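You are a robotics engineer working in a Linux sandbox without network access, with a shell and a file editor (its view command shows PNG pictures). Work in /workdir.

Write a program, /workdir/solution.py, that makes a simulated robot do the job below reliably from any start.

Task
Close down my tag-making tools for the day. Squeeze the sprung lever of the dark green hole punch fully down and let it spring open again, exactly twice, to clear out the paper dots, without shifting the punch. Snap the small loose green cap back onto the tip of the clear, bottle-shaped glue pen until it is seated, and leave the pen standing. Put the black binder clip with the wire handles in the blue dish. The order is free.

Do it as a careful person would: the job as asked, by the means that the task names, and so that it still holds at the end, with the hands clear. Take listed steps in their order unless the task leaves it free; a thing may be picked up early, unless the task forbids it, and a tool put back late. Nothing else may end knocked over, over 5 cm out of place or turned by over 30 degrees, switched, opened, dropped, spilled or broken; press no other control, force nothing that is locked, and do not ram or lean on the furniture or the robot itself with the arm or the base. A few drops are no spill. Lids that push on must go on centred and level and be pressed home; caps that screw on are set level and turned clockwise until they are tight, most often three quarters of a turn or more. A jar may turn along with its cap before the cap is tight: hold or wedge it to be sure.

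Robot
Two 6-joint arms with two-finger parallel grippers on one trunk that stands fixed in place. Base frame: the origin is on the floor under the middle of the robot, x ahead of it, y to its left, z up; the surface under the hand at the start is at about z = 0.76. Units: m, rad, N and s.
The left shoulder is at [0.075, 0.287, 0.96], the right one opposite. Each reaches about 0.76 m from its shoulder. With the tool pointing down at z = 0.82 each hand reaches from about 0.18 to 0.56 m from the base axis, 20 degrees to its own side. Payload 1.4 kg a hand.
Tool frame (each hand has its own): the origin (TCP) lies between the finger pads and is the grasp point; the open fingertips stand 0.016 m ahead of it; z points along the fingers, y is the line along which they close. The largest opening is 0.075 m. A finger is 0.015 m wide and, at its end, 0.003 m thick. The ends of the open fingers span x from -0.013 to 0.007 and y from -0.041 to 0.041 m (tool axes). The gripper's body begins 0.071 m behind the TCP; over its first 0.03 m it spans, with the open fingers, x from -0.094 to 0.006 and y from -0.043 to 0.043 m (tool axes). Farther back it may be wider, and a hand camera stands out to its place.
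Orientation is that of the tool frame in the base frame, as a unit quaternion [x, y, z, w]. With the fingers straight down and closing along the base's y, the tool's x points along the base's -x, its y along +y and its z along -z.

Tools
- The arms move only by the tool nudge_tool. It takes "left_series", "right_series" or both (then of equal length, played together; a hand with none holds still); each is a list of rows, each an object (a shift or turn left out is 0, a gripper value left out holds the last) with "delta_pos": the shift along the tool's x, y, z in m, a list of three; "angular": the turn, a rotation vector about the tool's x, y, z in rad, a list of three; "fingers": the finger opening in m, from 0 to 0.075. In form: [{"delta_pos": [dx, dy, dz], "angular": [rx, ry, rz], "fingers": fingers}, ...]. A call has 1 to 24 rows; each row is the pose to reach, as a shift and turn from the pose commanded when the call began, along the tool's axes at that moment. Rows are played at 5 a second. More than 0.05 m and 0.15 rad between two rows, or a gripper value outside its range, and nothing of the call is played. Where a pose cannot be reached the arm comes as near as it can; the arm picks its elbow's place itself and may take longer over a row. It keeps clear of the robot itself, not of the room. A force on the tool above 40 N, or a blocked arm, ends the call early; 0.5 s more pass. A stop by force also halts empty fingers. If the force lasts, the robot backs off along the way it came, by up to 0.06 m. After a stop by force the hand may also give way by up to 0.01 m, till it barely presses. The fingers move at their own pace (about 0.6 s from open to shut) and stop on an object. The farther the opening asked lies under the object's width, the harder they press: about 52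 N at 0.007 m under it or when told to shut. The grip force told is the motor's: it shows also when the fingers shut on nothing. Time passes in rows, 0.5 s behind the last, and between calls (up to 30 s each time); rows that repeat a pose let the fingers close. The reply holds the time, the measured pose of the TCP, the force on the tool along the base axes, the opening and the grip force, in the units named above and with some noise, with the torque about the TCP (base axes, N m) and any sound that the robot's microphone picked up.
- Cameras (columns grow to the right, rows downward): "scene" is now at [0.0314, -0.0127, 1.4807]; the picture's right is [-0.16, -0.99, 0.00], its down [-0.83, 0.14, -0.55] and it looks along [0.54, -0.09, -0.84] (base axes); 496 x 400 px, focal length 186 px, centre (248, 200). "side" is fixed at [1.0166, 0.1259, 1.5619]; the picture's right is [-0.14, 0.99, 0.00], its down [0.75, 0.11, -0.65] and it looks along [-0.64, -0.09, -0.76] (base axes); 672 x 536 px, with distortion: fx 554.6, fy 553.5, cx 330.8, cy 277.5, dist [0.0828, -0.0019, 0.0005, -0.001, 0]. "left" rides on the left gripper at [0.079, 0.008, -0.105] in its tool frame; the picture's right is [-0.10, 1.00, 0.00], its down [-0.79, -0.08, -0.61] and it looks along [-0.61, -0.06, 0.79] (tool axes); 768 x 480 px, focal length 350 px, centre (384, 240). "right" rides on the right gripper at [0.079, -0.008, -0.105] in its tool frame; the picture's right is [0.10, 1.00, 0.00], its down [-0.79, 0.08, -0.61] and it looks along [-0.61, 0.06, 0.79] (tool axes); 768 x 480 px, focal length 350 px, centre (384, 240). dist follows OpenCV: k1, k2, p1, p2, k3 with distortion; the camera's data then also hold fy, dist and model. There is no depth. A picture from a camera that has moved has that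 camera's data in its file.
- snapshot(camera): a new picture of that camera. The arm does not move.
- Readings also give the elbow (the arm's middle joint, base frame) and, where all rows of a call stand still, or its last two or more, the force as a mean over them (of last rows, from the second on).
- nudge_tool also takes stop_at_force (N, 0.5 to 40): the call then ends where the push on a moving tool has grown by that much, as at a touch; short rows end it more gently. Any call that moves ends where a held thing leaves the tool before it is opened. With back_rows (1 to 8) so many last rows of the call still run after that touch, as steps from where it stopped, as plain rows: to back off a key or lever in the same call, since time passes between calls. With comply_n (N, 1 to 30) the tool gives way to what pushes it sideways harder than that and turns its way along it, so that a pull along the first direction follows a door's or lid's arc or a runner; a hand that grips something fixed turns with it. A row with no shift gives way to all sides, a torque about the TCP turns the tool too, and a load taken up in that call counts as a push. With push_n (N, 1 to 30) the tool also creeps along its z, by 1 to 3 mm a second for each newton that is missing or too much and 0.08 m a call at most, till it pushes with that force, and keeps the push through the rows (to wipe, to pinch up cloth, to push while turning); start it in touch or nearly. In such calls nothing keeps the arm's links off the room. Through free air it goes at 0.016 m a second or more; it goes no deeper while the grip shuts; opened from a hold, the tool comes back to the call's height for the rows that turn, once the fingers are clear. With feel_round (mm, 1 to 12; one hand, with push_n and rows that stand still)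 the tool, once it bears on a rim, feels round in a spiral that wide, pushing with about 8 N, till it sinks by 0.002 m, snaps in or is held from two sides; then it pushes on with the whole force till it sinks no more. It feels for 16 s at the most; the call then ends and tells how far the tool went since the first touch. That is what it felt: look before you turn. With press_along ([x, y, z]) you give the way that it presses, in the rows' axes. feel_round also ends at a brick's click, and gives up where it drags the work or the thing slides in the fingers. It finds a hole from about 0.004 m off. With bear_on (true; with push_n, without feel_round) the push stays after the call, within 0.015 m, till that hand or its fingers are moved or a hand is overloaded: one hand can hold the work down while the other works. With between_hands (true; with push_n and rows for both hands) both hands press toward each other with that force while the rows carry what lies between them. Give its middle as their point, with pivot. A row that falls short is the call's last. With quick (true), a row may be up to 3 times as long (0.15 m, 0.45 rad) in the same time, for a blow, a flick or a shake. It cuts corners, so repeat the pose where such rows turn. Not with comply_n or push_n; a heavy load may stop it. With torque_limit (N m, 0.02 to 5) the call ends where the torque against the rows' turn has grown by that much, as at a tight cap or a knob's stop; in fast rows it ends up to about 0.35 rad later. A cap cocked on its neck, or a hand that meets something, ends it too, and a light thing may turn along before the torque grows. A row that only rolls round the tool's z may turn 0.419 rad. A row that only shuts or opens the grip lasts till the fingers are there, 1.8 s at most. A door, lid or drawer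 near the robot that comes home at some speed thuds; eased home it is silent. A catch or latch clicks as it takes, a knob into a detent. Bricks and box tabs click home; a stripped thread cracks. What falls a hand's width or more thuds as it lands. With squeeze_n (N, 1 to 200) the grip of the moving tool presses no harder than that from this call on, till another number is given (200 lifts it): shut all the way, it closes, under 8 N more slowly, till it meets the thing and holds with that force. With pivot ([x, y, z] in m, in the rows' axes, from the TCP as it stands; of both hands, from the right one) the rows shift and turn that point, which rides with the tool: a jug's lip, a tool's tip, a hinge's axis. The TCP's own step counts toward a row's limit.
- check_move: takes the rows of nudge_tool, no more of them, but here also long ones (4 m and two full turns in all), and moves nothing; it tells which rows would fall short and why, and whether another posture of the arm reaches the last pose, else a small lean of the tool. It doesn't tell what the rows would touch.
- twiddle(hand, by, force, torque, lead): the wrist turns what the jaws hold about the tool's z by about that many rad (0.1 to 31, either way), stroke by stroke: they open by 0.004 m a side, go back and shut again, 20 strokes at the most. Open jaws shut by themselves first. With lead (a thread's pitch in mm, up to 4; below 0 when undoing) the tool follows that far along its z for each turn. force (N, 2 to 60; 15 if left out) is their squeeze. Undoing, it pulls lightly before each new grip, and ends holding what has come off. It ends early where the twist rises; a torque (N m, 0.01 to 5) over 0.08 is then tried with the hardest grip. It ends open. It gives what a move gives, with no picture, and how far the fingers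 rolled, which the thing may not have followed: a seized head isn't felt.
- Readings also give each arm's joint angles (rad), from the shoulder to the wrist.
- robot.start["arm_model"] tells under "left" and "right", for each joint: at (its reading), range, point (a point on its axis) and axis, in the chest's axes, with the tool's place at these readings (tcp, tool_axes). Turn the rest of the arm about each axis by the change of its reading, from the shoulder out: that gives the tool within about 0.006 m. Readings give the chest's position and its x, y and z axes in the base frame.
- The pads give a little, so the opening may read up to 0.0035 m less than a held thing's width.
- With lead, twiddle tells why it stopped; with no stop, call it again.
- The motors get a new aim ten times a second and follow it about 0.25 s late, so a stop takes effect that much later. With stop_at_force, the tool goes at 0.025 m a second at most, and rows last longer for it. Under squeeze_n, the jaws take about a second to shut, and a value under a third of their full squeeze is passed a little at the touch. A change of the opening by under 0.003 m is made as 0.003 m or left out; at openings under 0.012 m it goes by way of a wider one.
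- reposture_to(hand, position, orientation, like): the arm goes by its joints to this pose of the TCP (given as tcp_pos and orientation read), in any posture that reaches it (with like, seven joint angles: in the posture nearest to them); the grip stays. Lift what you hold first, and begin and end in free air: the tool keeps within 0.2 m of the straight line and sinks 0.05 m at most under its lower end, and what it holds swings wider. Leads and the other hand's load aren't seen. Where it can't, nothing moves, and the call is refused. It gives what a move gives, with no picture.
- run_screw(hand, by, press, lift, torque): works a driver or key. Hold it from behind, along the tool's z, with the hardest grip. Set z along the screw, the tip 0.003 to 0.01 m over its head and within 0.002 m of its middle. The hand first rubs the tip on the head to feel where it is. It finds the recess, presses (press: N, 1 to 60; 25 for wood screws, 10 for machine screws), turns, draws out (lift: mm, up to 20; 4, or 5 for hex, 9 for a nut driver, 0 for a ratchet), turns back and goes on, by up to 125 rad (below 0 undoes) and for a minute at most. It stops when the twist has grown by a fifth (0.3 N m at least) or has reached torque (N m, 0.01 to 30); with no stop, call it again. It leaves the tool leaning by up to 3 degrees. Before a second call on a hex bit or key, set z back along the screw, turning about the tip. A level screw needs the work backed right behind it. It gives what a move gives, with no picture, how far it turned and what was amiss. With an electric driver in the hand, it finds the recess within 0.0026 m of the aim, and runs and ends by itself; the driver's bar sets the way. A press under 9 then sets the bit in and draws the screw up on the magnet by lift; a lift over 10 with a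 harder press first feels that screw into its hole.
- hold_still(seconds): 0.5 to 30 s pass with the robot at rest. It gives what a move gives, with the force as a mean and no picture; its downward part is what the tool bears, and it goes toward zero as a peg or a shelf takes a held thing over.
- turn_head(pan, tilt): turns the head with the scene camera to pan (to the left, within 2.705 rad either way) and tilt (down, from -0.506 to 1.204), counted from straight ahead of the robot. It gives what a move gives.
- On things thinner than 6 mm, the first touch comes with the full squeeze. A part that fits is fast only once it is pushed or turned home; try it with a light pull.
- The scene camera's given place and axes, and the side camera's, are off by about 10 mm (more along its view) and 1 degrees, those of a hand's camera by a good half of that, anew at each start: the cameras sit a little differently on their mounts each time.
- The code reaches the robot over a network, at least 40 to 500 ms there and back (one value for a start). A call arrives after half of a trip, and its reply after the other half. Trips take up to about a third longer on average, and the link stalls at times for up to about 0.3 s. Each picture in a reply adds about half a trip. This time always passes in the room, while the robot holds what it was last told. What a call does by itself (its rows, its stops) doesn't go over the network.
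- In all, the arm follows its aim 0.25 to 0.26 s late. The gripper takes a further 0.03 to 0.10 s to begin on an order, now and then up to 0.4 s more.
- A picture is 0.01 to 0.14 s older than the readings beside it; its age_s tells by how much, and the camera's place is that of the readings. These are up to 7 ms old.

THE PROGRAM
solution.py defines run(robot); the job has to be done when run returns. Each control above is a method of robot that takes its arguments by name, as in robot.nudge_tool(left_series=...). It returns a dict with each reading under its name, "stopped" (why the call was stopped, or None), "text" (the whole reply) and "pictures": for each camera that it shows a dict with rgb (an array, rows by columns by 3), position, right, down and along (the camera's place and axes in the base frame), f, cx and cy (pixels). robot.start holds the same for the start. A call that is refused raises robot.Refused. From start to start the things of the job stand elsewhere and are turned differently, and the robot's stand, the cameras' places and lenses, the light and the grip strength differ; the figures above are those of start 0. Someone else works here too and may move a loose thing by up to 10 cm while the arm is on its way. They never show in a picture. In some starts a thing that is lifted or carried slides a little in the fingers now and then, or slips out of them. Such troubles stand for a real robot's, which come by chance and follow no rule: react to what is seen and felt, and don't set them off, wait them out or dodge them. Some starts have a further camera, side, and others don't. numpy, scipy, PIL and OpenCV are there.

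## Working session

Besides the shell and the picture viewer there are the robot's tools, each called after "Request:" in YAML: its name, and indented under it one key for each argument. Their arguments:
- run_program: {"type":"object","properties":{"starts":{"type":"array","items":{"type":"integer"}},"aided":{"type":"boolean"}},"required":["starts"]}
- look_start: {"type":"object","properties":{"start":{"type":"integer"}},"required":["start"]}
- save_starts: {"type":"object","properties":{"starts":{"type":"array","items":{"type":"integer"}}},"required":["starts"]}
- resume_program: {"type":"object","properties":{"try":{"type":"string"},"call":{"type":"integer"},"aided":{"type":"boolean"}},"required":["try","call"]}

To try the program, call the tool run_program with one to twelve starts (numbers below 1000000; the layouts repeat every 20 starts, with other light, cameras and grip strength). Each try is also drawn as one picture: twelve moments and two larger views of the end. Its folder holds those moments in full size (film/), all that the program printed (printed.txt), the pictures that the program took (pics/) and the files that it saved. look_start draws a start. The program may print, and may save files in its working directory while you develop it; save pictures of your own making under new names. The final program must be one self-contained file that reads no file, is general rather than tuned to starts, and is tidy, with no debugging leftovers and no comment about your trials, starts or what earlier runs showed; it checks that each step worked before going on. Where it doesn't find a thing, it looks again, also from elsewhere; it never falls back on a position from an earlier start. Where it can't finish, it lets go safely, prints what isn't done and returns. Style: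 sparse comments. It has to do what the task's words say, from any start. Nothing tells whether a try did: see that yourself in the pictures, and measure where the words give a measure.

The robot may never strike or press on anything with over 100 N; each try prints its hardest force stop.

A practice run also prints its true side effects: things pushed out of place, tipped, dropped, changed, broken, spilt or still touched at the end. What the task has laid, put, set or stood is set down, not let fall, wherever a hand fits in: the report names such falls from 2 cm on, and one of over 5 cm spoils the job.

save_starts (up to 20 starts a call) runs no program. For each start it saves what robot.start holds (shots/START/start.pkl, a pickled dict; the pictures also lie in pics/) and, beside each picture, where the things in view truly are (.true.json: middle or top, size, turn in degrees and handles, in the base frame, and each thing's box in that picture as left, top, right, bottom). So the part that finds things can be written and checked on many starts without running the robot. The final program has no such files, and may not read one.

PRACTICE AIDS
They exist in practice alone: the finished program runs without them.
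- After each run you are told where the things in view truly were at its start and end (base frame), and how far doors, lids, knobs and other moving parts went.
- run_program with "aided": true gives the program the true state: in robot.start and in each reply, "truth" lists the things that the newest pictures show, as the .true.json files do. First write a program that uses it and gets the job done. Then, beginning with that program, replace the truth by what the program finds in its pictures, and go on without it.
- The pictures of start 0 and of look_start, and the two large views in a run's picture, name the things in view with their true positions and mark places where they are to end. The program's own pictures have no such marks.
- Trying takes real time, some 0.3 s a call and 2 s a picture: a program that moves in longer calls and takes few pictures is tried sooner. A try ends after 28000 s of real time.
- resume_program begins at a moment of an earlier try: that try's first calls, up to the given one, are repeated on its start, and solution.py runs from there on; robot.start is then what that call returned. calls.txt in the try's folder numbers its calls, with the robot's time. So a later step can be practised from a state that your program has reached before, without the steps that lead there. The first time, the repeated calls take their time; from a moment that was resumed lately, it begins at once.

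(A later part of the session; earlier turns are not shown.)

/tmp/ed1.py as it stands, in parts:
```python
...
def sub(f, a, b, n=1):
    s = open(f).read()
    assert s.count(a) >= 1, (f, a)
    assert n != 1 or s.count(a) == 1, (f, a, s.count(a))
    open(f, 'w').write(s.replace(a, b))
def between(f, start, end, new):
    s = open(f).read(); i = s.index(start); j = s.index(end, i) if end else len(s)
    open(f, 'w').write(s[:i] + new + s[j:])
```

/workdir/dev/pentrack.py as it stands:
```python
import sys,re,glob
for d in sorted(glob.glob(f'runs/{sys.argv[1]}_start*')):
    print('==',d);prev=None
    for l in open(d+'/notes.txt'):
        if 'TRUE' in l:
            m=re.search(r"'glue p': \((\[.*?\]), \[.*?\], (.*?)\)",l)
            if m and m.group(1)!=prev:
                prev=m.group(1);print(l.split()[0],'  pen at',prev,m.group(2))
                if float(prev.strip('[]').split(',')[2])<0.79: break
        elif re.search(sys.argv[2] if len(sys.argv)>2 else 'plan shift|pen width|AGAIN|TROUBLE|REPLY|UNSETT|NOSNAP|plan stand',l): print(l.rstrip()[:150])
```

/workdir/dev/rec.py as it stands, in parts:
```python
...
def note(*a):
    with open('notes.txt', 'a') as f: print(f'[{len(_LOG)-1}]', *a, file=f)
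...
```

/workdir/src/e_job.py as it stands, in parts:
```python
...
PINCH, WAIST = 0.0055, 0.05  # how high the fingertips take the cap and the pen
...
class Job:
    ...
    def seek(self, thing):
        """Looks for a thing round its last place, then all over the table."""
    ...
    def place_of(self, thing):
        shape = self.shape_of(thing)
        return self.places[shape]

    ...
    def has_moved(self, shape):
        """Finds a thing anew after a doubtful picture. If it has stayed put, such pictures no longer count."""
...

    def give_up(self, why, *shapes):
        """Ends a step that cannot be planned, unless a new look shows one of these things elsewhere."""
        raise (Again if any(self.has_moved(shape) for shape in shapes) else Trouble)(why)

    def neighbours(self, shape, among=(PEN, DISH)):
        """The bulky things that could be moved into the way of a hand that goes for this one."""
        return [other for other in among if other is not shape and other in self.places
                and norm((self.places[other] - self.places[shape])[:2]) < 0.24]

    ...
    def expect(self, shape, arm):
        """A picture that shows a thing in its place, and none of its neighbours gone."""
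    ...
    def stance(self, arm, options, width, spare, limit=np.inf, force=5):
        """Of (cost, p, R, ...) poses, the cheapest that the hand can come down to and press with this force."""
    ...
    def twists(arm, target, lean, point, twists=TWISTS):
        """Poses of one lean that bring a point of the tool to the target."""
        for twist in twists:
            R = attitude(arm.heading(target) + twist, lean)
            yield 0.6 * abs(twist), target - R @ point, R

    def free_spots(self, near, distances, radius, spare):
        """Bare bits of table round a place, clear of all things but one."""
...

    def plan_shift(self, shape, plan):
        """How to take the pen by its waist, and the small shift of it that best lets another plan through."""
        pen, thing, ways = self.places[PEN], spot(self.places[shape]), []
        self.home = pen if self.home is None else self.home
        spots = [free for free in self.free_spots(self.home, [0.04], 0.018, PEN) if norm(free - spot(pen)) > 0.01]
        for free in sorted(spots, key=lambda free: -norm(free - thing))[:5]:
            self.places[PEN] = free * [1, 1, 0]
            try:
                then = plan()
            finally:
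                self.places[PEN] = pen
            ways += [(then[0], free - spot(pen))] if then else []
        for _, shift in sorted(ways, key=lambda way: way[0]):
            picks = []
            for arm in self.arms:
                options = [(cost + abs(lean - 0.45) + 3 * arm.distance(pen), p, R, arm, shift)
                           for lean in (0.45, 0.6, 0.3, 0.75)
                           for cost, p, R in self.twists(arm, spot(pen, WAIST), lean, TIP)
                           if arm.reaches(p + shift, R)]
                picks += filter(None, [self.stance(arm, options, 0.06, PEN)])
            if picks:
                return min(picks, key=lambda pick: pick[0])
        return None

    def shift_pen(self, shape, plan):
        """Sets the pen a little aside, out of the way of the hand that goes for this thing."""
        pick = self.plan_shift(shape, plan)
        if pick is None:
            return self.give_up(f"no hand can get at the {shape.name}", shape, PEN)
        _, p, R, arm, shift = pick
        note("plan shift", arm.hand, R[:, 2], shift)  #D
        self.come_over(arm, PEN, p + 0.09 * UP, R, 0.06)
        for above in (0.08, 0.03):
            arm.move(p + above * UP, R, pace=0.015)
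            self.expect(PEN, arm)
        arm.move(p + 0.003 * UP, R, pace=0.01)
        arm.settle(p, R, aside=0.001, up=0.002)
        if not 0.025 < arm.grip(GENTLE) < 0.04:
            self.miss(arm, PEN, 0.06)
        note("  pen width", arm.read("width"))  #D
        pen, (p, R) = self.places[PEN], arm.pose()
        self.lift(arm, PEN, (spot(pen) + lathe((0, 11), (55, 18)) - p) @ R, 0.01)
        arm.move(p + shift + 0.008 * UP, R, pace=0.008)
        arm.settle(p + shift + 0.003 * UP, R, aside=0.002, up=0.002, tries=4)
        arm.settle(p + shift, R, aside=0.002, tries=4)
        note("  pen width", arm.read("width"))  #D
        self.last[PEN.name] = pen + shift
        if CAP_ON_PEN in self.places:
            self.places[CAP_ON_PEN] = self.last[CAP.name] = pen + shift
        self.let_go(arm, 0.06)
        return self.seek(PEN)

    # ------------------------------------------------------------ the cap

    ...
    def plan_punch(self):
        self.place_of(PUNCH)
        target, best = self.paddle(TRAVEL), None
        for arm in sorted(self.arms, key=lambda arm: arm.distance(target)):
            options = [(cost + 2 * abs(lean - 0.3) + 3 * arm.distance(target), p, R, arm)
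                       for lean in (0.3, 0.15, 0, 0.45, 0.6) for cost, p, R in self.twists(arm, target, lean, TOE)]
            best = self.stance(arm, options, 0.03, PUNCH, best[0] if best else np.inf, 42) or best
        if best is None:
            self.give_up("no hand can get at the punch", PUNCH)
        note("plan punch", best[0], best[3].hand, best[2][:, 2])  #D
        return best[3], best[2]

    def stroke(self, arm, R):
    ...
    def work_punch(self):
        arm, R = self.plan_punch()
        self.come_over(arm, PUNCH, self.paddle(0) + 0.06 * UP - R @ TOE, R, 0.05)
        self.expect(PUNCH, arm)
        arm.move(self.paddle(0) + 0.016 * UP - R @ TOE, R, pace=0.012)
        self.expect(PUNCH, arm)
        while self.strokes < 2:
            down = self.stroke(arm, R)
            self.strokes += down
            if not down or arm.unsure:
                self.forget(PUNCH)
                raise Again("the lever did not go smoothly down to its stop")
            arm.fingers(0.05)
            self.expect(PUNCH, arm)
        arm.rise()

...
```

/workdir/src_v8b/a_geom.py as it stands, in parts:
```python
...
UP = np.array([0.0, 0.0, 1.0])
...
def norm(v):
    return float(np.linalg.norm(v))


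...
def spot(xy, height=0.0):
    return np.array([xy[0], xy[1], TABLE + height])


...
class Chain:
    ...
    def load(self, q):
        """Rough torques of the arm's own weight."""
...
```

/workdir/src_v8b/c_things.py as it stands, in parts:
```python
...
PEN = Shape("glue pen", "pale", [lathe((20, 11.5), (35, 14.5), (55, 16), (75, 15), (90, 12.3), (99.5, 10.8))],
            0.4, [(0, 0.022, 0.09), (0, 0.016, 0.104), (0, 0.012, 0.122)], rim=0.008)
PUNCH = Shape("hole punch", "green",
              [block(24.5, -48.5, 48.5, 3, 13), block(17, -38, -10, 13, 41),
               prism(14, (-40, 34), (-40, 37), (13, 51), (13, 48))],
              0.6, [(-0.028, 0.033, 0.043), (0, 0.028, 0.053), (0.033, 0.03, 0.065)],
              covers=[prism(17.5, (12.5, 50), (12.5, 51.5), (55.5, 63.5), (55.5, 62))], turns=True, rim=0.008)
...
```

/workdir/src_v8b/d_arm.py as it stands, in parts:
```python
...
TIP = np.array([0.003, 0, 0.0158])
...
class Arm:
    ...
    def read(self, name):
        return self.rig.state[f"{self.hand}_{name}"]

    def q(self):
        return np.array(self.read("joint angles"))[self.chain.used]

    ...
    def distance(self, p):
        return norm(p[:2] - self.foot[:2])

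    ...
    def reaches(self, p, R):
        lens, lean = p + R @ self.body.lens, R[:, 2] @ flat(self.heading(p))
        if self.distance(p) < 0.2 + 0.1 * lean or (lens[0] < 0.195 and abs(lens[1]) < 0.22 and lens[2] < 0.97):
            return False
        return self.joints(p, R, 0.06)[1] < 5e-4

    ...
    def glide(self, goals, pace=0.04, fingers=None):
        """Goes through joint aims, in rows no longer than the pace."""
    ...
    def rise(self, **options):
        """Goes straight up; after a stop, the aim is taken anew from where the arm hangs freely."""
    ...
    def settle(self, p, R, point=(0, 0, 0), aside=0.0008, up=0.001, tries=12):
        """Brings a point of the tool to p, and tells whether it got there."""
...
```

Request:
run_program:
  starts: [7447,7430,7443]
  aided: true

```text
start 7447: the program ran to its end; ended at 423 s after 271 calls; force stops 0; side effects: none; picture: runs/057_start7447/film.png
truly, at the start (base frame, m): punch lever middle [0.297, -0.156, 0.81], turned to -0.0 degrees (shut 0.0, open 22.0); glue pen middle [0.463, -0.035, 0.817], turned 15.0 degrees; binder clip middle [0.538, 0.12, 0.768], turned 128.0 degrees; blue sorting dish middle [0.66, 0.204, 0.776], turned -37.0 degrees; one-hole punch middle [0.286, -0.145, 0.78], turned -135.0 degrees; cap of the glue pen middle [0.445, 0.021, 0.769], turned -135.0 degrees; stapler arm middle [0.426, -0.324, 0.774], turned to -0.0 degrees (shut 0.0, open 7.0); staple magazine middle [0.408, -0.337, 0.774], turned to -0.0 degrees (shut 0.0, open 4.0); rose-gold stapler middle [0.402, -0.347, 0.774], turned -32.0 degrees; cream hang card with a checked header middle [0.547, -0.199, 0.762], turned -130.0 degrees; brown kraft card middle [0.439, -0.353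, 0.76], turned -101.0 degrees; plain white card middle [0.573, -0.209, 0.76], turned -142.0 degrees; aged tan card middle [0.512, -0.32, 0.761], turned -180.0 degrees; strip of white gauze middle [0.187, -0.442, 0.761], its own corners [[0.221, -0.377, 0.761], [0.124, -0.485, 0.76], [0.152, -0.509, 0.76], [0.248, -0.398, 0.762]], 96% lying open; strip of tape backing middle [0.52, -0.346, 0.762], its own corners [[0.522, -0.331, 0.763], [0.51, -0.357, 0.762], [0.517, -0.361, 0.762], [0.528, -0.333, 0.763]], 100% lying open; blue side tab of the game carton middle [0.626, -0.104, 0.772], turned to -0.0 degrees (shut -5.0, open 150.0)
truly, at the end (base frame, m): punch lever middle [0.297, -0.156, 0.81], turned to -0.0 degrees (shut 0.0, open 22.0); glue pen middle [0.43, -0.053, 0.817], turned 22.0 degrees; binder clip middle [0.538, 0.12, 0.768], turned 128.0 degrees; blue sorting dish middle [0.66, 0.204, 0.776], turned -37.0 degrees; strip of white gauze middle [0.187, -0.442, 0.761], its own corners [[0.221, -0.377, 0.761], [0.124, -0.485, 0.76], [0.152, -0.509, 0.76], [0.248, -0.398, 0.762]], 96% lying open; art brush middle [0.315, -0.576, 0.765], turned -45.0 degrees; pale yellow card middle [0.421, -0.46, 0.76], turned -141.0 degrees; rose-gold stapler middle [0.402, -0.347, 0.774], turned -32.0 degrees; staple magazine middle [0.408, -0.337, 0.774], turned to -0.0 degrees (shut 0.0, open 4.0); cut-out tea card middle [0.452, -0.519, 0.764], turned -149.0 degrees; open white scrap box middle [0.477, -0.53, 0.782], turned -139.0 degrees; stapler arm middle [0.426, -0.324, 0.774], turned to -0.0 degrees (shut 0.0, open 7.0); narrow dust flap of the white box middle [0.518, -0.48, 0.81], turned to -0.0 degrees (shut 155.0, open 0.0); brown kraft card middle [0.439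, -0.353, 0.76], turned -101.0 degrees; cap of the craft glue middle [0.574, -0.503, 0.884], turned 177.0 degrees; cut-out ticket card middle [0.49, -0.56, 0.764], turned -123.0 degrees
truly, parts that move: punch lever turns from 0 (shut) to 22 (open) degrees: -0 at the start, -0 to -0 on the way, -0 at the end; stapler arm turns from 0 (shut) to 7 (open) degrees: -0 at the start, -0 to -0 on the way, -0 at the end; staple magazine turns from 0 (shut) to 4 (open) degrees: -0 at the start, -0 to -0 on the way, -0 at the end; blue side tab of the game carton turns from -5 (shut) to 150 (open) degrees: -0 at the start, -0 to -0 on the way, -0 at the end; narrow dust flap of the white box turns from 155 (shut) to 0 (open) degrees: -0 at the start, -0 to -0 on the way, -0 at the end; barcode flap of the game carton turns from -5 (shut) to 150 (open) degrees: -0 at the start, -0 to -0 on the way, -0 at the end

start 7430: the program ran to its end; ended at 492 s after 256 calls; force stops 0; side effects: none; picture: runs/057_start7430/film.png
truly, at the start (base frame, m): punch lever middle [0.333, -0.191, 0.81], turned to -0.0 degrees (shut 0.0, open 22.0); glue pen middle [0.525, 0.03, 0.817], turned -136.0 degrees; binder clip middle [0.573, 0.057, 0.768], turned 51.0 degrees; blue sorting dish middle [0.595, 0.177, 0.776], turned -57.0 degrees; one-hole punch middle [0.322, -0.18, 0.78], turned -135.0 degrees; cap of the glue pen middle [0.481, -0.014, 0.769], turned -135.0 degrees; stapler arm middle [0.461, -0.359, 0.774], turned to -0.0 degrees (shut 0.0, open 7.0); staple magazine middle [0.444, -0.373, 0.774], turned to -0.0 degrees (shut 0.0, open 4.0); rose-gold stapler middle [0.437, -0.382, 0.774], turned -32.0 degrees; cream hang card with a checked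 header middle [0.582, -0.235, 0.762], turned -130.0 degrees; brown kraft card middle [0.475, -0.388, 0.76], turned -101.0 degrees; plain white card middle [0.608, -0.244, 0.76], turned -142.0 degrees; aged tan card middle [0.547, -0.356, 0.761], turned -180.0 degrees; blue side tab of the game carton middle [0.661, -0.14, 0.772], turned to -0.0 degrees (shut -5.0, open 150.0); strip of tape backing middle [0.555, -0.381, 0.762], its own corners [[0.557, -0.366, 0.763], [0.546, -0.392, 0.762], [0.552, -0.396, 0.762], [0.564, -0.368, 0.763]], 100% lying open; strip of white gauze middle [0.223, -0.477, 0.761], its own corners [[0.257, -0.412, 0.761], [0.16, -0.521, 0.76], [0.187, -0.544, 0.76], [0.283, -0.434, 0.762]], 96% lying open
truly, at the end (base frame, m): punch lever middle [0.333, -0.191, 0.81], turned to -0.0 degrees (shut 0.0, open 22.0); glue pen middle [0.493, 0.008, 0.817], turned -139.0 degrees; binder clip middle [0.573, 0.057, 0.768], turned 51.0 degrees; blue sorting dish middle [0.595, 0.177, 0.776], turned -57.0 degrees; strip of white gauze middle [0.223, -0.477, 0.761], its own corners [[0.257, -0.412, 0.761], [0.16, -0.521, 0.76], [0.187, -0.544, 0.76], [0.283, -0.434, 0.762]], 96% lying open; rose-gold stapler middle [0.437, -0.382, 0.774], turned -32.0 degrees; art brush middle [0.35, -0.612, 0.765], turned -45.0 degrees; staple magazine middle [0.444, -0.373, 0.774], turned to -0.0 degrees (shut 0.0, open 4.0); pale yellow card middle [0.456, -0.495, 0.76], turned -141.0 degrees; stapler arm middle [0.461, -0.359, 0.774], turned to -0.0 degrees (shut 0.0, open 7.0); brown kraft card middle [0.475, -0.388, 0.76], turned -101.0 degrees; cut-out tea card middle [0.488, -0.555, 0.764], turned -149.0 degrees; open white scrap box middle [0.512, -0.565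, 0.782], turned -139.0 degrees; narrow dust flap of the white box middle [0.553, -0.515, 0.81], turned to -0.0 degrees (shut 155.0, open 0.0); piece of inked corrugated board middle [0.55, -0.486, 0.762], turned -135.0 degrees; strip of peeled liner middle [0.545, -0.497, 0.764], turned -152.0 degrees
truly, parts that move: punch lever turns from 0 (shut) to 22 (open) degrees: -0 at the start, -0 to -0 on the way, -0 at the end; stapler arm turns from 0 (shut) to 7 (open) degrees: -0 at the start, -0 to -0 on the way, -0 at the end; staple magazine turns from 0 (shut) to 4 (open) degrees: -0 at the start, -0 to -0 on the way, -0 at the end; blue side tab of the game carton turns from -5 (shut) to 150 (open) degrees: -0 at the start, -0 to -0 on the way, -0 at the end; narrow dust flap of the white box turns from 155 (shut) to 0 (open) degrees: -0 at the start, -0 to -0 on the way, -0 at the end; barcode flap of the game carton turns from -5 (shut) to 150 (open) degrees: -0 at the start, -0 to -0 on the way, -0 at the end

start 7443: the program ran to its end; ended at 422 s after 247 calls; force stops 0; side effects: none; picture: runs/057_start7443/film.png
truly, at the start (base frame, m): punch lever middle [0.262, -0.191, 0.81], turned to -0.0 degrees (shut 0.0, open 22.0); glue pen middle [0.438, -0.062, 0.817], turned -107.0 degrees; binder clip middle [0.351, 0.071, 0.768], turned -72.0 degrees; blue sorting dish middle [0.535, 0.25, 0.776], turned -57.0 degrees; one-hole punch middle [0.251, -0.18, 0.78], turned -135.0 degrees; cap of the glue pen middle [0.41, -0.014, 0.769], turned -135.0 degrees; stapler arm middle [0.39, -0.359, 0.774], turned to -0.0 degrees (shut 0.0, open 7.0); staple magazine middle [0.373, -0.373, 0.774], turned to -0.0 degrees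 (shut 0.0, open 4.0); cream hang card with a checked header middle [0.511, -0.235, 0.762], turned -130.0 degrees; rose-gold stapler middle [0.366, -0.382, 0.774], turned -32.0 degrees; plain white card middle [0.538, -0.244, 0.76], turned -142.0 degrees; brown kraft card middle [0.404, -0.388, 0.76], turned -101.0 degrees; aged tan card middle [0.477, -0.356, 0.761], turned -180.0 degrees; blue side tab of the game carton middle [0.591, -0.14, 0.772], turned to -0.0 degrees (shut -5.0, open 150.0); strip of tape backing middle [0.485, -0.381, 0.762], its own corners [[0.486, -0.366, 0.763], [0.475, -0.392, 0.762], [0.482, -0.396, 0.762], [0.493, -0.368, 0.763]], 100% lying open; windmill postage stamp middle [0.587, -0.266, 0.762], turned -131.0 degrees
truly, at the end (base frame, m): punch lever middle [0.262, -0.191, 0.81], turned to -0.0 degrees (shut 0.0, open 22.0); glue pen middle [0.476, -0.064, 0.817], turned -115.0 degrees; binder clip middle [0.351, 0.071, 0.768], turned -72.0 degrees; blue sorting dish middle [0.535, 0.25, 0.776], turned -57.0 degrees; strip of white gauze middle [0.152, -0.477, 0.761], its own corners [[0.186, -0.412, 0.761], [0.089, -0.521, 0.76], [0.116, -0.544, 0.76], [0.213, -0.434, 0.762]], 96% lying open; rose-gold stapler middle [0.366, -0.382, 0.774], turned -32.0 degrees; art brush middle [0.279, -0.612, 0.765], turned -45.0 degrees; pale yellow card middle [0.385, -0.495, 0.76], turned -141.0 degrees; staple magazine middle [0.373, -0.373, 0.774], turned to -0.0 degrees (shut 0.0, open 4.0); stapler arm middle [0.39, -0.359, 0.774], turned to -0.0 degrees (shut 0.0, open 7.0); cut-out tea card middle [0.417, -0.555, 0.764], turned -149.0 degrees; brown kraft card middle [0.404, -0.388, 0.76], turned -101.0 degrees; narrow dust flap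 of the white box middle [0.482, -0.515, 0.81], turned to -0.0 degrees (shut 155.0, open 0.0); open white scrap box middle [0.442, -0.565, 0.782], turned -139.0 degrees; cap of the craft glue middle [0.539, -0.539, 0.884], turned 177.0 degrees; piece of inked corrugated board middle [0.479, -0.486, 0.762], turned -135.0 degrees
truly, parts that move: punch lever turns from 0 (shut) to 22 (open) degrees: -0 at the start, -0 to -0 on the way, -0 at the end; stapler arm turns from 0 (shut) to 7 (open) degrees: -0 at the start, -0 to -0 on the way, -0 at the end; staple magazine turns from 0 (shut) to 4 (open) degrees: -0 at the start, -0 to -0 on the way, -0 at the end; blue side tab of the game carton turns from -5 (shut) to 150 (open) degrees: -0 at the start, -0 to -0 on the way, -0 at the end; narrow dust flap of the white box turns from 155 (shut) to 0 (open) degrees: -0 at the start, -0 to -0 on the way, -0 at the end; barcode flap of the game carton turns from -5 (shut) to 150 (open) degrees: -0 at the start, -0 to -0 on the way, -0 at the end
```

```bash
cd /workdir; python3 dev/pentrack.py 057 | cut -c1-110
```

```text
== runs/057_start7430
[3]   pen at [0.525, 0.03, 0.817] -136.0
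[37] plan shift left [ 0.3702 -0.2283 -0.9004] [-0.02   -0.0346  0.    ]
[48]   pen width 0.0347
[54]   pen width 0.0347
[60]   pen at [0.506, -0.005, 0.817] -136.0
[67] plan shift right [ 0.3664  0.2343 -0.9004] [ 0.0198 -0.0054  0.    ]
[78]   pen width 0.0279
[83]   pen width 0.0279
[88]   pen at [0.526, -0.01, 0.817] -137.0
[95] plan shift right [ 0.3728  0.2241 -0.9004] [-0.0195  0.0052  0.    ]
[107]   pen width 0.0281
[112]   pen width 0.0281
[117]   pen at [0.508, -0.007, 0.817] -138.0
[165] REPLY ['heard: snap']
[174] plan shift right [ 0.3673  0.233  -0.9004] [ 0.0185 -0.004   0.    ]
[176]   pen at [0.51, -0.008, 0.817] -139.0
[185]   pen width 0.0279
[190]   pen width 0.0279
[195]   pen at [0.526, -0.01, 0.817] -139.0
[202] plan shift right [ 0.3731  0.2236 -0.9004] [-0.0201  0.0057  0.    ]
[214]   pen width 0.0282
[218]   pen width 0.0282
[223]   pen at [0.507, -0.006, 0.817] -139.0
[230] plan shift right [ 0.3669  0.2337 -0.9004] [-0.015   0.0157  0.    ]
[241]   pen width 0.0279
[246]   pen width 0.0279
[251]   pen at [0.493, 0.008, 0.817] -139.0
== runs/057_start7443
[3]   pen at [0.438, -0.062, 0.817] -107.0
[37] plan shift right [ 0.361   0.2427 -0.9004] [ 0.   -0.04  0.  ]
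[46]   pen width 0.0307
[50]   pen width 0.0307
[55]   pen at [0.436, -0.102, 0.817] -109.0
[62] plan shift right [ 0.3788  0.2137 -0.9004] [0.036  0.0207 0.    ]
[72]   pen width 0.0309
[76]   pen width 0.0307
[81]   pen at [0.471, -0.083, 0.817] -113.0
[88] plan shift right [ 0.3789  0.2137 -0.9004] [0.006  0.0209 0.    ]
[97]   pen width 0.0307
[102]   pen width 0.0307
[107]   pen at [0.477, -0.065, 0.817] -114.0
[160] REPLY ['heard: snap']
[169] plan shift right [ 0.3729  0.2239 -0.9004] [-0.0047 -0.0171  0.    ]
[173]   pen at [0.479, -0.066, 0.817] -114.0
[178]   pen width 0.0306
[183]   pen width 0.0306
[188]   pen at [0.471, -0.083, 0.817] -114.0
[195] plan shift right [ 0.3791  0.2133 -0.9004] [-0.0336 -0.0184  0.    ]
[206]   pen width 0.0309
[212]   pen width 0.0307
[217]   pen at [0.436, -0.102, 0.817] -114.0
[224] plan shift right [ 0.379   0.2135 -0.9004] [0.041  0.0409 0.    ]
[233]   pen width 0.0306
[237]   pen width 0.0306
[242]   pen at [0.476, -0.064, 0.817] -115.0
== runs/057_start7447
[3]   pen at [0.463, -0.035, 0.817] 15.0
[37] plan shift right [ 0.3603  0.2437 -0.9004] [-0.04  0.    0.  ]
[46]   pen width 0.0288
[50]   pen width 0.0288
[55]   pen at [0.421, -0.036, 0.817] 15.0
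[62] plan shift right [ 0.3476  0.2615 -0.9004] [ 0.0218 -0.0328  0.    ]
[74]   pen width 0.029
[80]   pen width 0.029
[85]   pen at [0.444, -0.069, 0.817] 15.0
[92] plan shift right [ 0.37    0.2286 -0.9004] [-0.0208  0.0349  0.    ]
[101]   pen width 0.0286
[106]   pen width 0.0286
[111]   pen at [0.423, -0.036, 0.817] 15.0
[177] REPLY ['heard: snap']
[186] plan shift right [ 0.3481  0.2608 -0.9004] [ 0.0745 -0.0187  0.    ]
[190]   pen at [0.425, -0.037, 0.817] 15.0
[195]   pen width 0.0288
[199]   pen width 0.0288
[204]   pen at [0.497, -0.054, 0.817] 16.0
[211] plan shift right [ 0.377   0.217  -0.9004] [-0.0137 -0.0144  0.    ]
[220]   pen width 0.0284
[226]   UNSETTLED [-2.9 -1.7 -5.  -8.   8.6 -1.6]
[230]   UNSETTLED [-3.3 -2.3 -6.  -5.2 -0.1 -2.5]
[230]   pen width 0.0274
[235]   pen at [0.49, -0.064, 0.817] 24.0
[242] plan shift right [ 0.3791  0.2132 -0.9004] [-0.0611  0.0099  0.    ]
[251]   pen width 0.0281
[258]   UNSETTLED [-1.7 -1.3 -3.8 -1.6  1.1  0.5]
[258]   pen width 0.0281
[259] REPLY ["right hand out of reach, approached as far as the arm can: row 1 (row 1: the arm can't take that
[266]   pen at [0.43, -0.053, 0.817] 22.0
```

```bash
cd /workdir; grep -v TRUE runs/057_start7447/notes.txt | awk -F'[][]' '$2>=211' | cut -c1-330; python3 - <<'E'
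import pickle,numpy as np
L=pickle.load(open('/workdir/runs/057_start7447/log.pkl','rb'))
for i in list(range(219,233))+list(range(250,263)):
    n,kw,r=L[i][:3]
    if 'right_tcp_pos' in r: print(i,n,r['right_tcp_pos'],r['right_force'],r['right_width'],r['right_joint angles'])
E
```

```text
[211] plan shift right [ 0.377   0.217  -0.9004] [-0.0137 -0.0144  0.    ]
[215]   check glue pen 0.76 1.0 [0.5 1.  0. ] 0.76
[217]   check glue pen 0.73 1.0 [1.1 1.1 0. ] 0.72
[219]   settle 1 [ 1.   0.1  1.1  2.6 -7.9  0.9]
[220]   pen width 0.0284
[226]   UNSETTLED [-2.9 -1.7 -5.  -8.   8.6 -1.6]
[230]   UNSETTLED [-3.3 -2.3 -6.  -5.2 -0.1 -2.5]
[230]   pen width 0.0274
[239] find glue pen 3 [np.float64(0.75)] [ 0.4786 -0.0646  0.    ]
[242] plan shift right [ 0.3791  0.2132 -0.9004] [-0.0611  0.0099  0.    ]
[246]   check glue pen 0.75 1.0 [0.9 1.  0. ] 0.74
[248]   check glue pen 0.72 1.0 [1.2 1.3 0. ] 0.72
[250]   settle 1 [ 0.7  0.4  0.   2.2 -3.2 -1.5]
[251]   pen width 0.0281
[254]   settle 1 [-1.5 -0.8 -1.4 -1.8 -0.2  1.1]
[258]   UNSETTLED [-1.7 -1.3 -3.8 -1.6  1.1  0.5]
[258]   pen width 0.0281
[259] REPLY ["right hand out of reach, approached as far as the arm can: row 1 (row 1: the arm can't take that pose from this posture; short by 0.0 m and 0.052 rad)"]
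[270] find glue pen 3 [np.float64(0.75)] [ 0.4195 -0.0534  0.    ]
219 nudge_tool [0.4925, -0.0519, 0.8273] [-0.9, -0.6, 0.7] 0.0599 [0.518, 0.719, 0.0, 1.489, 0.454, 1.559, -0.016]
220 nudge_tool [0.4929, -0.0517, 0.827] [0.0, 0.2, 1.4] 0.0284 [0.518, 0.721, 0.0, 1.489, 0.45, 1.559, -0.017]
221 nudge_tool [0.491, -0.053, 0.8344] [-1.5, -0.9, -2.3] 0.0284 [0.518, 0.712, 0.0, 1.468, 0.496, 1.557, -0.017]
222 nudge_tool [0.4812, -0.065, 0.8366] [3.3, 3.2, -1.5] 0.0272 [0.506, 0.639, 0.0, 1.592, 0.419, 1.553, -0.03]
223 nudge_tool [0.4813, -0.0654, 0.8354] [-2.8, -1.2, 2.0] 0.0272 [0.504, 0.641, 0.0, 1.593, 0.417, 1.552, -0.03]
224 nudge_tool [0.4818, -0.0649, 0.835] [-3.6, -1.2, 3.2] 0.0272 [0.504, 0.642, 0.0, 1.593, 0.414, 1.55, -0.03]
225 nudge_tool [0.4819, -0.0648, 0.8347] [-4.0, -2.1, 2.8] 0.0272 [0.504, 0.642, 0.0, 1.592, 0.414, 1.552, -0.03]
226 nudge_tool [0.482, -0.0646, 0.8345] [-1.1, -0.7, 5.7] 0.0272 [0.504, 0.644, 0.0, 1.59, 0.415, 1.55, -0.03]
227 nudge_tool [0.4823, -0.0643, 0.8341] [-4.5, -1.8, 6.2] 0.0272 [0.504, 0.649, 0.0, 1.585, 0.417, 1.548, -0.03]
228 nudge_tool [0.4822, -0.0643, 0.8333] [-3.6, -2.1, 6.4] 0.0274 [0.504, 0.653, 0.0, 1.581, 0.422, 1.55, -0.03]
229 nudge_tool [0.4821, -0.0643, 0.8328] [-3.2, -1.6, 7.3] 0.0274 [0.504, 0.653, 0.0, 1.581, 0.422, 1.55, -0.03]
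230 nudge_tool [0.4824, -0.0643, 0.8327] [-3.0, -1.8, 6.9] 0.0274 [0.504, 0.656, 0.0, 1.576, 0.426, 1.548, -0.03]
231 nudge_tool [0.4681, -0.0723, 0.8098] [-2.7, -1.3, 1.0] 0.0605 [0.504, 0.691, 0.0, 1.595, 0.449, 1.55, -0.03]
232 nudge_tool [0.4682, -0.0719, 0.8489] [1.7, 1.7, -1.7] 0.0605 [0.504, 0.635, 0.0, 1.52, 0.585, 1.55, -0.03]
250 nudge_tool [0.4857, -0.0621, 0.829] [0.0, 0.2, 1.1] 0.0599 [0.508, 0.675, 0.0, 1.562, 0.421, 1.56, -0.019]
251 nudge_tool [0.4851, -0.0614, 0.8264] [0.7, 0.4, 0.9] 0.0281 [0.51, 0.679, 0.0, 1.567, 0.412, 1.56, -0.017]
252 nudge_tool [0.4827, -0.0636, 0.8316] [-0.4, -0.1, -2.5] 0.0281 [0.508, 0.67, 0.0, 1.553, 0.452, 1.56, -0.017]
253 nudge_tool [0.422, -0.0504, 0.8315] [4.1, 2.0, -0.4] 0.0281 [0.607, 0.518, 0.0, 1.805, 0.351, 1.6, 0.072]
254 nudge_tool [0.4247, -0.0493, 0.8303] [1.8, 1.0, 3.0] 0.0281 [0.606, 0.52, 0.0, 1.812, 0.328, 1.599, 0.072]
255 nudge_tool [0.4247, -0.0495, 0.8301] [0.7, -0.3, 3.7] 0.0281 [0.606, 0.52, 0.0, 1.812, 0.328, 1.6, 0.072]
256 nudge_tool [0.425, -0.0495, 0.8299] [-0.1, 0.6, 4.9] 0.0281 [0.606, 0.522, 0.0, 1.812, 0.326, 1.599, 0.072]
257 nudge_tool [0.4245, -0.0486, 0.8296] [-1.3, -1.8, 6.3] 0.0281 [0.607, 0.522, 0.0, 1.812, 0.325, 1.6, 0.072]
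258 nudge_tool [0.4244, -0.0483, 0.8294] [-3.0, -3.1, 5.4] 0.0281 [0.607, 0.522, 0.0, 1.812, 0.325, 1.6, 0.072]
259 nudge_tool [0.4261, -0.0486, 0.831] [0.4, 0.1, 0.5] 0.0599 [0.606, 0.52, 0.0, 1.812, 0.321, 1.599, 0.072]
260 hold_still [0.4261, -0.0486, 0.831] [-0.4, -0.7, -0.8] 0.0599 [0.606, 0.52, 0.0, 1.812, 0.321, 1.599, 0.072]
261 nudge_tool [0.4217, -0.0516, 0.8695] [1.0, -0.1, -1.7] 0.0599 [0.606, 0.408, 0.0, 1.826, 0.377, 1.6, 0.072]
262 nudge_tool [0.4151, -0.0569, 0.934] [0.2, 0.0, -2.7] 0.0599 [0.604, 0.271, 0.0, 1.758, 0.541, 1.6, 0.072]
```

```bash
cd /workdir; cat > /tmp/e91.py <<'E'
exec(open('/tmp/ed1.py').read())
f='src/e_job.py'
between(f,"    def plan_shift(","    def shift_pen(",'''    def plan_shift(self, shape, plan):
        """How to take the pen by its waist, and the small shift of it that best lets another plan through."""
        pen, thing, ways = self.places[PEN], spot(self.places[shape]), []
        if self.home is None or norm(pen - self.home) > 0.05:
            self.home = pen
        spots = [free for free in self.free_spots(self.home, [0.038], 0.018, PEN) if 0.01 < norm(free - spot(pen)) < 0.06]
        for free in sorted(spots, key=lambda free: -norm(free - thing))[:5]:
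            self.places[PEN] = free * [1, 1, 0]
            try:
                then = plan()
            finally:
                self.places[PEN] = pen
            ways += [(then[0], free - spot(pen))] if then else []
        for _, shift in sorted(ways, key=lambda way: way[0]):
            for arm in sorted(self.arms, key=lambda arm: arm.distance(pen)):
                options = [(cost + abs(lean - 0.45), p, R, arm, shift) for lean in (0.45, 0.6, 0.3, 0.75)
                           for cost, p, R in self.twists(arm, spot(pen, WAIST), lean, TIP) if arm.reaches(p + shift, R)]
                pick = self.stance(arm, options, 0.06, PEN)
                if pick:
                    return pick
        return None

''')
sub(f,'''        arm.settle(p + shift + 0.003 * UP, R, aside=0.002, up=0.002, tries=4)
        arm.settle(p + shift, R, aside=0.002, tries=4)
''','''        arm.settle(p + shift + 0.003 * UP, R, aside=0.002, up=0.002, tries=3)
        if not arm.settle(p + shift, R, aside=0.002, tries=4):
            arm.glide([arm.q()])  # the pen has touched down early: ease off
''')
sub(f,'''        self.place_of(PUNCH)
        target, best''','''        target, best''')
sub(f,'''        if best is None:
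            self.give_up("no hand can get at the punch", PUNCH)
        note("plan punch", best[0], best[3].hand, best[2][:, 2])  #D
        return best[3], best[2]
''','''        note("plan punch", best and (best[0], best[3].hand, best[2][:, 2]))  #D
        return best
''')
sub(f,'''        arm, R = self.plan_punch()
''','''        plan = self.plan_punch()
        if plan is None:
            return self.shift_pen(PUNCH, self.plan_punch)
        _, _, R, arm = plan
''')
sub(f,'''            self.expect(PUNCH, arm)
        arm.rise()
''','''            self.expect(PUNCH, arm)
        return arm.rise()
''')
sub(f,'''        pen, thing, ways = self.places[PEN], spot''','''        pen, thing, ways = self.place_of(PEN), spot''')
between(f,"    def give_up(","    def neighbours(","")
sub(f,'''            return self.give_up(f"no hand can get at the {shape.name}", shape, PEN)
''','''            moved = self.has_moved(shape) or self.has_moved(PEN)
            raise (Again if moved else Trouble)(f"no hand can get at the {shape.name}")
''')
sub(f,"        return self.seek(PEN)\n\n    # ------------------------------------------------------------ the cap","        self.seek(PEN)\n\n    # ------------------------------------------------------------ the cap")
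E
python3 /tmp/e91.py; ./build.sh final; python3 dev/lint.py; ./build.sh dev/rec.py
```

```text
undefined set()
```

Request:
run_program:
  starts: [7441,7447,7430,7440]
  aided: true

```text
start 7441: the program ran to its end; ended at 247 s after 175 calls; force stops 0; side effects: none; picture: runs/058_start7441/film.png
truly, at the start (base frame, m): punch lever middle [0.333, -0.12, 0.81], turned to -0.0 degrees (shut 0.0, open 22.0); glue pen middle [0.479, -0.064, 0.817], turned 123.0 degrees; binder clip middle [0.483, 0.199, 0.768], turned 127.0 degrees; blue sorting dish middle [0.547, 0.121, 0.776], turned -53.0 degrees; one-hole punch middle [0.322, -0.11, 0.78], turned -135.0 degrees; cap of the glue pen middle [0.481, 0.057, 0.769], turned -135.0 degrees; staple magazine middle [0.444, -0.302, 0.774], turned to -0.0 degrees (shut 0.0, open 4.0); stapler arm middle [0.461, -0.288, 0.774], turned to -0.0 degrees (shut 0.0, open 7.0); rose-gold stapler middle [0.437, -0.311, 0.774], turned -32.0 degrees; brown kraft card middle [0.475, -0.318, 0.76], turned -101.0 degrees; strip of white gauze middle [0.223, -0.407, 0.761], its own corners [[0.257, -0.341, 0.761], [0.16, -0.45, 0.76], [0.187, -0.473, 0.76], [0.283, -0.363, 0.762]], 96% lying open; cream hang card with a checked header middle [0.582, -0.164, 0.762], turned -130.0 degrees; aged tan card middle [0.547, -0.285, 0.761], turned -180.0 degrees; strip of tape backing middle [0.555, -0.31, 0.762], its own corners [[0.557, -0.296, 0.763], [0.546, -0.321, 0.762], [0.552, -0.326, 0.762], [0.564, -0.298, 0.763]], 100% lying open; plain white card middle [0.608, -0.173, 0.76], turned -142.0 degrees; pale yellow card middle [0.456, -0.424, 0.76], turned -141.0 degrees
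truly, at the end (base frame, m): punch lever middle [0.333, -0.12, 0.81], turned to -0.0 degrees (shut 0.0, open 22.0); glue pen middle [0.479, -0.064, 0.817], turned 123.0 degrees; binder clip middle [0.541, 0.124, 0.772], turned 70.0 degrees; blue sorting dish middle [0.547, 0.121, 0.776], turned -53.0 degrees; strip of white gauze middle [0.223, -0.407, 0.761], its own corners [[0.257, -0.341, 0.761], [0.16, -0.45, 0.76], [0.187, -0.473, 0.76], [0.283, -0.363, 0.762]], 96% lying open; art brush middle [0.35, -0.541, 0.765], turned -45.0 degrees; pale yellow card middle [0.456, -0.424, 0.76], turned -141.0 degrees; rose-gold stapler middle [0.437, -0.311, 0.774], turned -32.0 degrees; cut-out tea card middle [0.488, -0.484, 0.764], turned -149.0 degrees; open white scrap box middle [0.513, -0.495, 0.782], turned -139.0 degrees; staple magazine middle [0.444, -0.302, 0.774], turned to -0.0 degrees (shut 0.0, open 4.0); narrow dust flap of the white box middle [0.553, -0.444, 0.81], turned to -0.0 degrees (shut 155.0, open 0.0); stapler arm middle [0.461, -0.288, 0.774], turned to -0.0 degrees (shut 0.0, open 7.0); cut-out ticket card middle [0.525, -0.524, 0.764], turned -123.0 degrees; brown kraft card middle [0.475, -0.318, 0.76], turned -101.0 degrees; cap of the craft glue middle [0.609, -0.468, 0.884], turned 177.0 degrees
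truly, parts that move: punch lever turns from 0 (shut) to 22 (open) degrees: -0 at the start, -0 to 22 on the way, -0 at the end; staple magazine turns from 0 (shut) to 4 (open) degrees: -0 at the start, -0 to -0 on the way, -0 at the end; stapler arm turns from 0 (shut) to 7 (open) degrees: -0 at the start, -0 to -0 on the way, -0 at the end; narrow dust flap of the white box turns from 155 (shut) to 0 (open) degrees: -0 at the start, -0 to -0 on the way, -0 at the end; blue side tab of the game carton turns from -5 (shut) to 150 (open) degrees: -0 at the start, -0 to -0 on the way, -0 at the end; barcode flap of the game carton turns from -5 (shut) to 150 (open) degrees: -0 at the start, -0 to -0 on the way, -0 at the end

start 7447: the program ran to its end; ended at 288 s after 193 calls; force stops 0; side effects: none; picture: runs/058_start7447/film.png
truly, at the start (base frame, m): punch lever middle [0.297, -0.156, 0.81], turned to -0.0 degrees (shut 0.0, open 22.0); glue pen middle [0.463, -0.035, 0.817], turned 15.0 degrees; binder clip middle [0.538, 0.12, 0.768], turned 128.0 degrees; blue sorting dish middle [0.66, 0.204, 0.776], turned -37.0 degrees; one-hole punch middle [0.286, -0.145, 0.78], turned -135.0 degrees; cap of the glue pen middle [0.445, 0.021, 0.769], turned -135.0 degrees; stapler arm middle [0.426, -0.324, 0.774], turned to -0.0 degrees (shut 0.0, open 7.0); staple magazine middle [0.408, -0.337, 0.774], turned to -0.0 degrees (shut 0.0, open 4.0); rose-gold stapler middle [0.402, -0.347, 0.774], turned -32.0 degrees; cream hang card with a checked header middle [0.547, -0.199, 0.762], turned -130.0 degrees; brown kraft card middle [0.439, -0.353, 0.76], turned -101.0 degrees; plain white card middle [0.573, -0.209, 0.76], turned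 -142.0 degrees; aged tan card middle [0.512, -0.32, 0.761], turned -180.0 degrees; strip of white gauze middle [0.187, -0.442, 0.761], its own corners [[0.221, -0.377, 0.761], [0.124, -0.485, 0.76], [0.152, -0.509, 0.76], [0.248, -0.398, 0.762]], 96% lying open; strip of tape backing middle [0.52, -0.346, 0.762], its own corners [[0.522, -0.331, 0.763], [0.51, -0.357, 0.762], [0.517, -0.361, 0.762], [0.528, -0.333, 0.763]], 100% lying open; blue side tab of the game carton middle [0.626, -0.104, 0.772], turned to -0.0 degrees (shut -5.0, open 150.0)
truly, at the end (base frame, m): punch lever middle [0.298, -0.155, 0.81], turned to -0.0 degrees (shut 0.0, open 22.0); glue pen middle [0.466, -0.036, 0.817], turned 14.0 degrees; binder clip middle [0.652, 0.204, 0.774], turned 81.0 degrees; blue sorting dish middle [0.66, 0.204, 0.776], turned -37.0 degrees; strip of white gauze middle [0.187, -0.442, 0.761], its own corners [[0.221, -0.377, 0.761], [0.124, -0.485, 0.76], [0.152, -0.509, 0.76], [0.248, -0.398, 0.762]], 96% lying open; art brush middle [0.315, -0.576, 0.765], turned -45.0 degrees; pale yellow card middle [0.421, -0.46, 0.76], turned -141.0 degrees; rose-gold stapler middle [0.402, -0.347, 0.774], turned -32.0 degrees; staple magazine middle [0.408, -0.337, 0.774], turned to -0.0 degrees (shut 0.0, open 4.0); cut-out tea card middle [0.452, -0.519, 0.764], turned -149.0 degrees; open white scrap box middle [0.477, -0.53, 0.782], turned -139.0 degrees; stapler arm middle [0.426, -0.324, 0.774], turned to -0.0 degrees (shut 0.0, open 7.0); narrow dust flap of the white box middle [0.518, -0.48, 0.81], turned to -0.0 degrees (shut 155.0, open 0.0); brown kraft card middle [0.439, -0.353, 0.76], turned -101.0 degrees; cut-out ticket card middle [0.49, -0.56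, 0.764], turned -123.0 degrees; strip of peeled liner middle [0.51, -0.461, 0.764], turned -152.0 degrees
truly, parts that move: punch lever turns from 0 (shut) to 22 (open) degrees: -0 at the start, -0 to 22 on the way, -0 at the end; stapler arm turns from 0 (shut) to 7 (open) degrees: -0 at the start, -0 to -0 on the way, -0 at the end; staple magazine turns from 0 (shut) to 4 (open) degrees: -0 at the start, -0 to -0 on the way, -0 at the end; blue side tab of the game carton turns from -5 (shut) to 150 (open) degrees: -0 at the start, -0 to -0 on the way, -0 at the end; narrow dust flap of the white box turns from 155 (shut) to 0 (open) degrees: -0 at the start, -0 to -0 on the way, -0 at the end; barcode flap of the game carton turns from -5 (shut) to 150 (open) degrees: -0 at the start, -0 to -0 on the way, -0 at the end

start 7430: the program ran to its end; ended at 393 s after 230 calls; force stops 0; side effects: none; picture: runs/058_start7430/film.png
truly, at the start (base frame, m): punch lever middle [0.333, -0.191, 0.81], turned to -0.0 degrees (shut 0.0, open 22.0); glue pen middle [0.525, 0.03, 0.817], turned -136.0 degrees; binder clip middle [0.573, 0.057, 0.768], turned 51.0 degrees; blue sorting dish middle [0.595, 0.177, 0.776], turned -57.0 degrees; one-hole punch middle [0.322, -0.18, 0.78], turned -135.0 degrees; cap of the glue pen middle [0.481, -0.014, 0.769], turned -135.0 degrees; stapler arm middle [0.461, -0.359, 0.774], turned to -0.0 degrees (shut 0.0, open 7.0); staple magazine middle [0.444, -0.373, 0.774], turned to -0.0 degrees (shut 0.0, open 4.0); rose-gold stapler middle [0.437, -0.382, 0.774], turned -32.0 degrees; cream hang card with a checked header middle [0.582, -0.235, 0.762], turned -130.0 degrees; brown kraft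 card middle [0.475, -0.388, 0.76], turned -101.0 degrees; plain white card middle [0.608, -0.244, 0.76], turned -142.0 degrees; aged tan card middle [0.547, -0.356, 0.761], turned -180.0 degrees; blue side tab of the game carton middle [0.661, -0.14, 0.772], turned to -0.0 degrees (shut -5.0, open 150.0); strip of tape backing middle [0.555, -0.381, 0.762], its own corners [[0.557, -0.366, 0.763], [0.546, -0.392, 0.762], [0.552, -0.396, 0.762], [0.564, -0.368, 0.763]], 100% lying open; strip of white gauze middle [0.223, -0.477, 0.761], its own corners [[0.257, -0.412, 0.761], [0.16, -0.521, 0.76], [0.187, -0.544, 0.76], [0.283, -0.434, 0.762]], 96% lying open
truly, at the end (base frame, m): punch lever middle [0.333, -0.191, 0.81], turned to -0.0 degrees (shut 0.0, open 22.0); glue pen middle [0.509, -0.002, 0.817], turned -135.0 degrees; binder clip middle [0.589, 0.178, 0.772], turned 76.0 degrees; blue sorting dish middle [0.595, 0.177, 0.776], turned -57.0 degrees; strip of white gauze middle [0.223, -0.477, 0.761], its own corners [[0.257, -0.412, 0.761], [0.16, -0.521, 0.76], [0.187, -0.544, 0.76], [0.283, -0.434, 0.762]], 96% lying open; rose-gold stapler middle [0.437, -0.382, 0.774], turned -32.0 degrees; art brush middle [0.35, -0.612, 0.765], turned -45.0 degrees; staple magazine middle [0.444, -0.373, 0.774], turned to -0.0 degrees (shut 0.0, open 4.0); pale yellow card middle [0.456, -0.495, 0.76], turned -141.0 degrees; stapler arm middle [0.461, -0.359, 0.774], turned to -0.0 degrees (shut 0.0, open 7.0); brown kraft card middle [0.475, -0.388, 0.76], turned -101.0 degrees; cut-out tea card middle [0.488, -0.555, 0.764], turned -149.0 degrees; open white scrap box middle [0.512, -0.565, 0.782], turned -139.0 degrees; narrow dust flap of the white box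 middle [0.553, -0.515, 0.81], turned to -0.0 degrees (shut 155.0, open 0.0); piece of inked corrugated board middle [0.55, -0.486, 0.762], turned -135.0 degrees; strip of peeled liner middle [0.545, -0.497, 0.764], turned -152.0 degrees
truly, parts that move: punch lever turns from 0 (shut) to 22 (open) degrees: -0 at the start, -0 to 22 on the way, -0 at the end; stapler arm turns from 0 (shut) to 7 (open) degrees: -0 at the start, -0 to -0 on the way, -0 at the end; staple magazine turns from 0 (shut) to 4 (open) degrees: -0 at the start, -0 to -0 on the way, -0 at the end; blue side tab of the game carton turns from -5 (shut) to 150 (open) degrees: -0 at the start, -0 to -0 on the way, -0 at the end; narrow dust flap of the white box turns from 155 (shut) to 0 (open) degrees: -0 at the start, -0 to -0 on the way, -0 at the end; barcode flap of the game carton turns from -5 (shut) to 150 (open) degrees: -0 at the start, -0 to -0 on the way, -0 at the end

start 7440: the program ran to its end; ended at 269 s after 178 calls; force stops 0; side effects: none; picture: runs/058_start7440/film.png
truly, at the start (base frame, m): punch lever middle [0.333, -0.191, 0.81], turned to -0.0 degrees (shut 0.0, open 22.0); glue pen middle [0.382, -0.062, 0.817], turned -58.0 degrees; binder clip middle [0.433, 0.09, 0.768], turned 45.0 degrees; blue sorting dish middle [0.722, 0.173, 0.776], turned -109.0 degrees; one-hole punch middle [0.322, -0.18, 0.78], turned -135.0 degrees; cap of the glue pen middle [0.481, -0.014, 0.769], turned -135.0 degrees; stapler arm middle [0.461, -0.359, 0.774], turned to -0.0 degrees (shut 0.0, open 7.0); staple magazine middle [0.444, -0.373, 0.774], turned to -0.0 degrees (shut 0.0, open 4.0); rose-gold stapler middle [0.437, -0.382, 0.774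], turned -32.0 degrees; cream hang card with a checked header middle [0.582, -0.235, 0.762], turned -130.0 degrees; brown kraft card middle [0.475, -0.388, 0.76], turned -101.0 degrees; plain white card middle [0.608, -0.244, 0.76], turned -142.0 degrees; aged tan card middle [0.547, -0.356, 0.761], turned -180.0 degrees; blue side tab of the game carton middle [0.662, -0.139, 0.772], turned to -0.0 degrees (shut -5.0, open 150.0); strip of tape backing middle [0.555, -0.381, 0.762], its own corners [[0.557, -0.366, 0.763], [0.546, -0.392, 0.762], [0.552, -0.396, 0.762], [0.564, -0.368, 0.763]], 100% lying open; strip of white gauze middle [0.223, -0.477, 0.761], its own corners [[0.257, -0.412, 0.761], [0.16, -0.521, 0.76], [0.187, -0.544, 0.76], [0.283, -0.434, 0.762]], 96% lying open
truly, at the end (base frame, m): punch lever middle [0.333, -0.191, 0.81], turned to -0.0 degrees (shut 0.0, open 22.0); glue pen middle [0.382, -0.063, 0.817], turned -58.0 degrees; binder clip middle [0.715, 0.171, 0.772], turned 76.0 degrees; blue sorting dish middle [0.722, 0.173, 0.776], turned -109.0 degrees; strip of white gauze middle [0.223, -0.477, 0.761], its own corners [[0.257, -0.412, 0.761], [0.16, -0.521, 0.76], [0.187, -0.544, 0.76], [0.283, -0.434, 0.762]], 96% lying open; art brush middle [0.35, -0.612, 0.765], turned -45.0 degrees; rose-gold stapler middle [0.437, -0.382, 0.774], turned -32.0 degrees; staple magazine middle [0.444, -0.373, 0.774], turned to -0.0 degrees (shut 0.0, open 4.0); pale yellow card middle [0.456, -0.495, 0.76], turned -141.0 degrees; stapler arm middle [0.461, -0.359, 0.774], turned to -0.0 degrees (shut 0.0, open 7.0); brown kraft card middle [0.475, -0.388, 0.76], turned -101.0 degrees; cut-out tea card middle [0.488, -0.555, 0.764], turned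 -149.0 degrees; open white scrap box middle [0.513, -0.565, 0.782], turned -139.0 degrees; narrow dust flap of the white box middle [0.553, -0.515, 0.81], turned to -0.0 degrees (shut 155.0, open 0.0); piece of inked corrugated board middle [0.55, -0.486, 0.762], turned -135.0 degrees; strip of peeled liner middle [0.546, -0.496, 0.764], turned -152.0 degrees
truly, parts that move: punch lever turns from 0 (shut) to 22 (open) degrees: -0 at the start, -0 to 22 on the way, -0 at the end; stapler arm turns from 0 (shut) to 7 (open) degrees: -0 at the start, -0 to -0 on the way, -0 at the end; staple magazine turns from 0 (shut) to 4 (open) degrees: -0 at the start, -0 to -0 on the way, -0 at the end; blue side tab of the game carton turns from -5 (shut) to 150 (open) degrees: -0 at the start, -0 to -0 on the way, -0 at the end; narrow dust flap of the white box turns from 155 (shut) to 0 (open) degrees: -0 at the start, -0 to -0 on the way, -0 at the end; barcode flap of the game carton turns from -5 (shut) to 150 (open) degrees: -0 at the start, -0 to -0 on the way, -0 at the end
```

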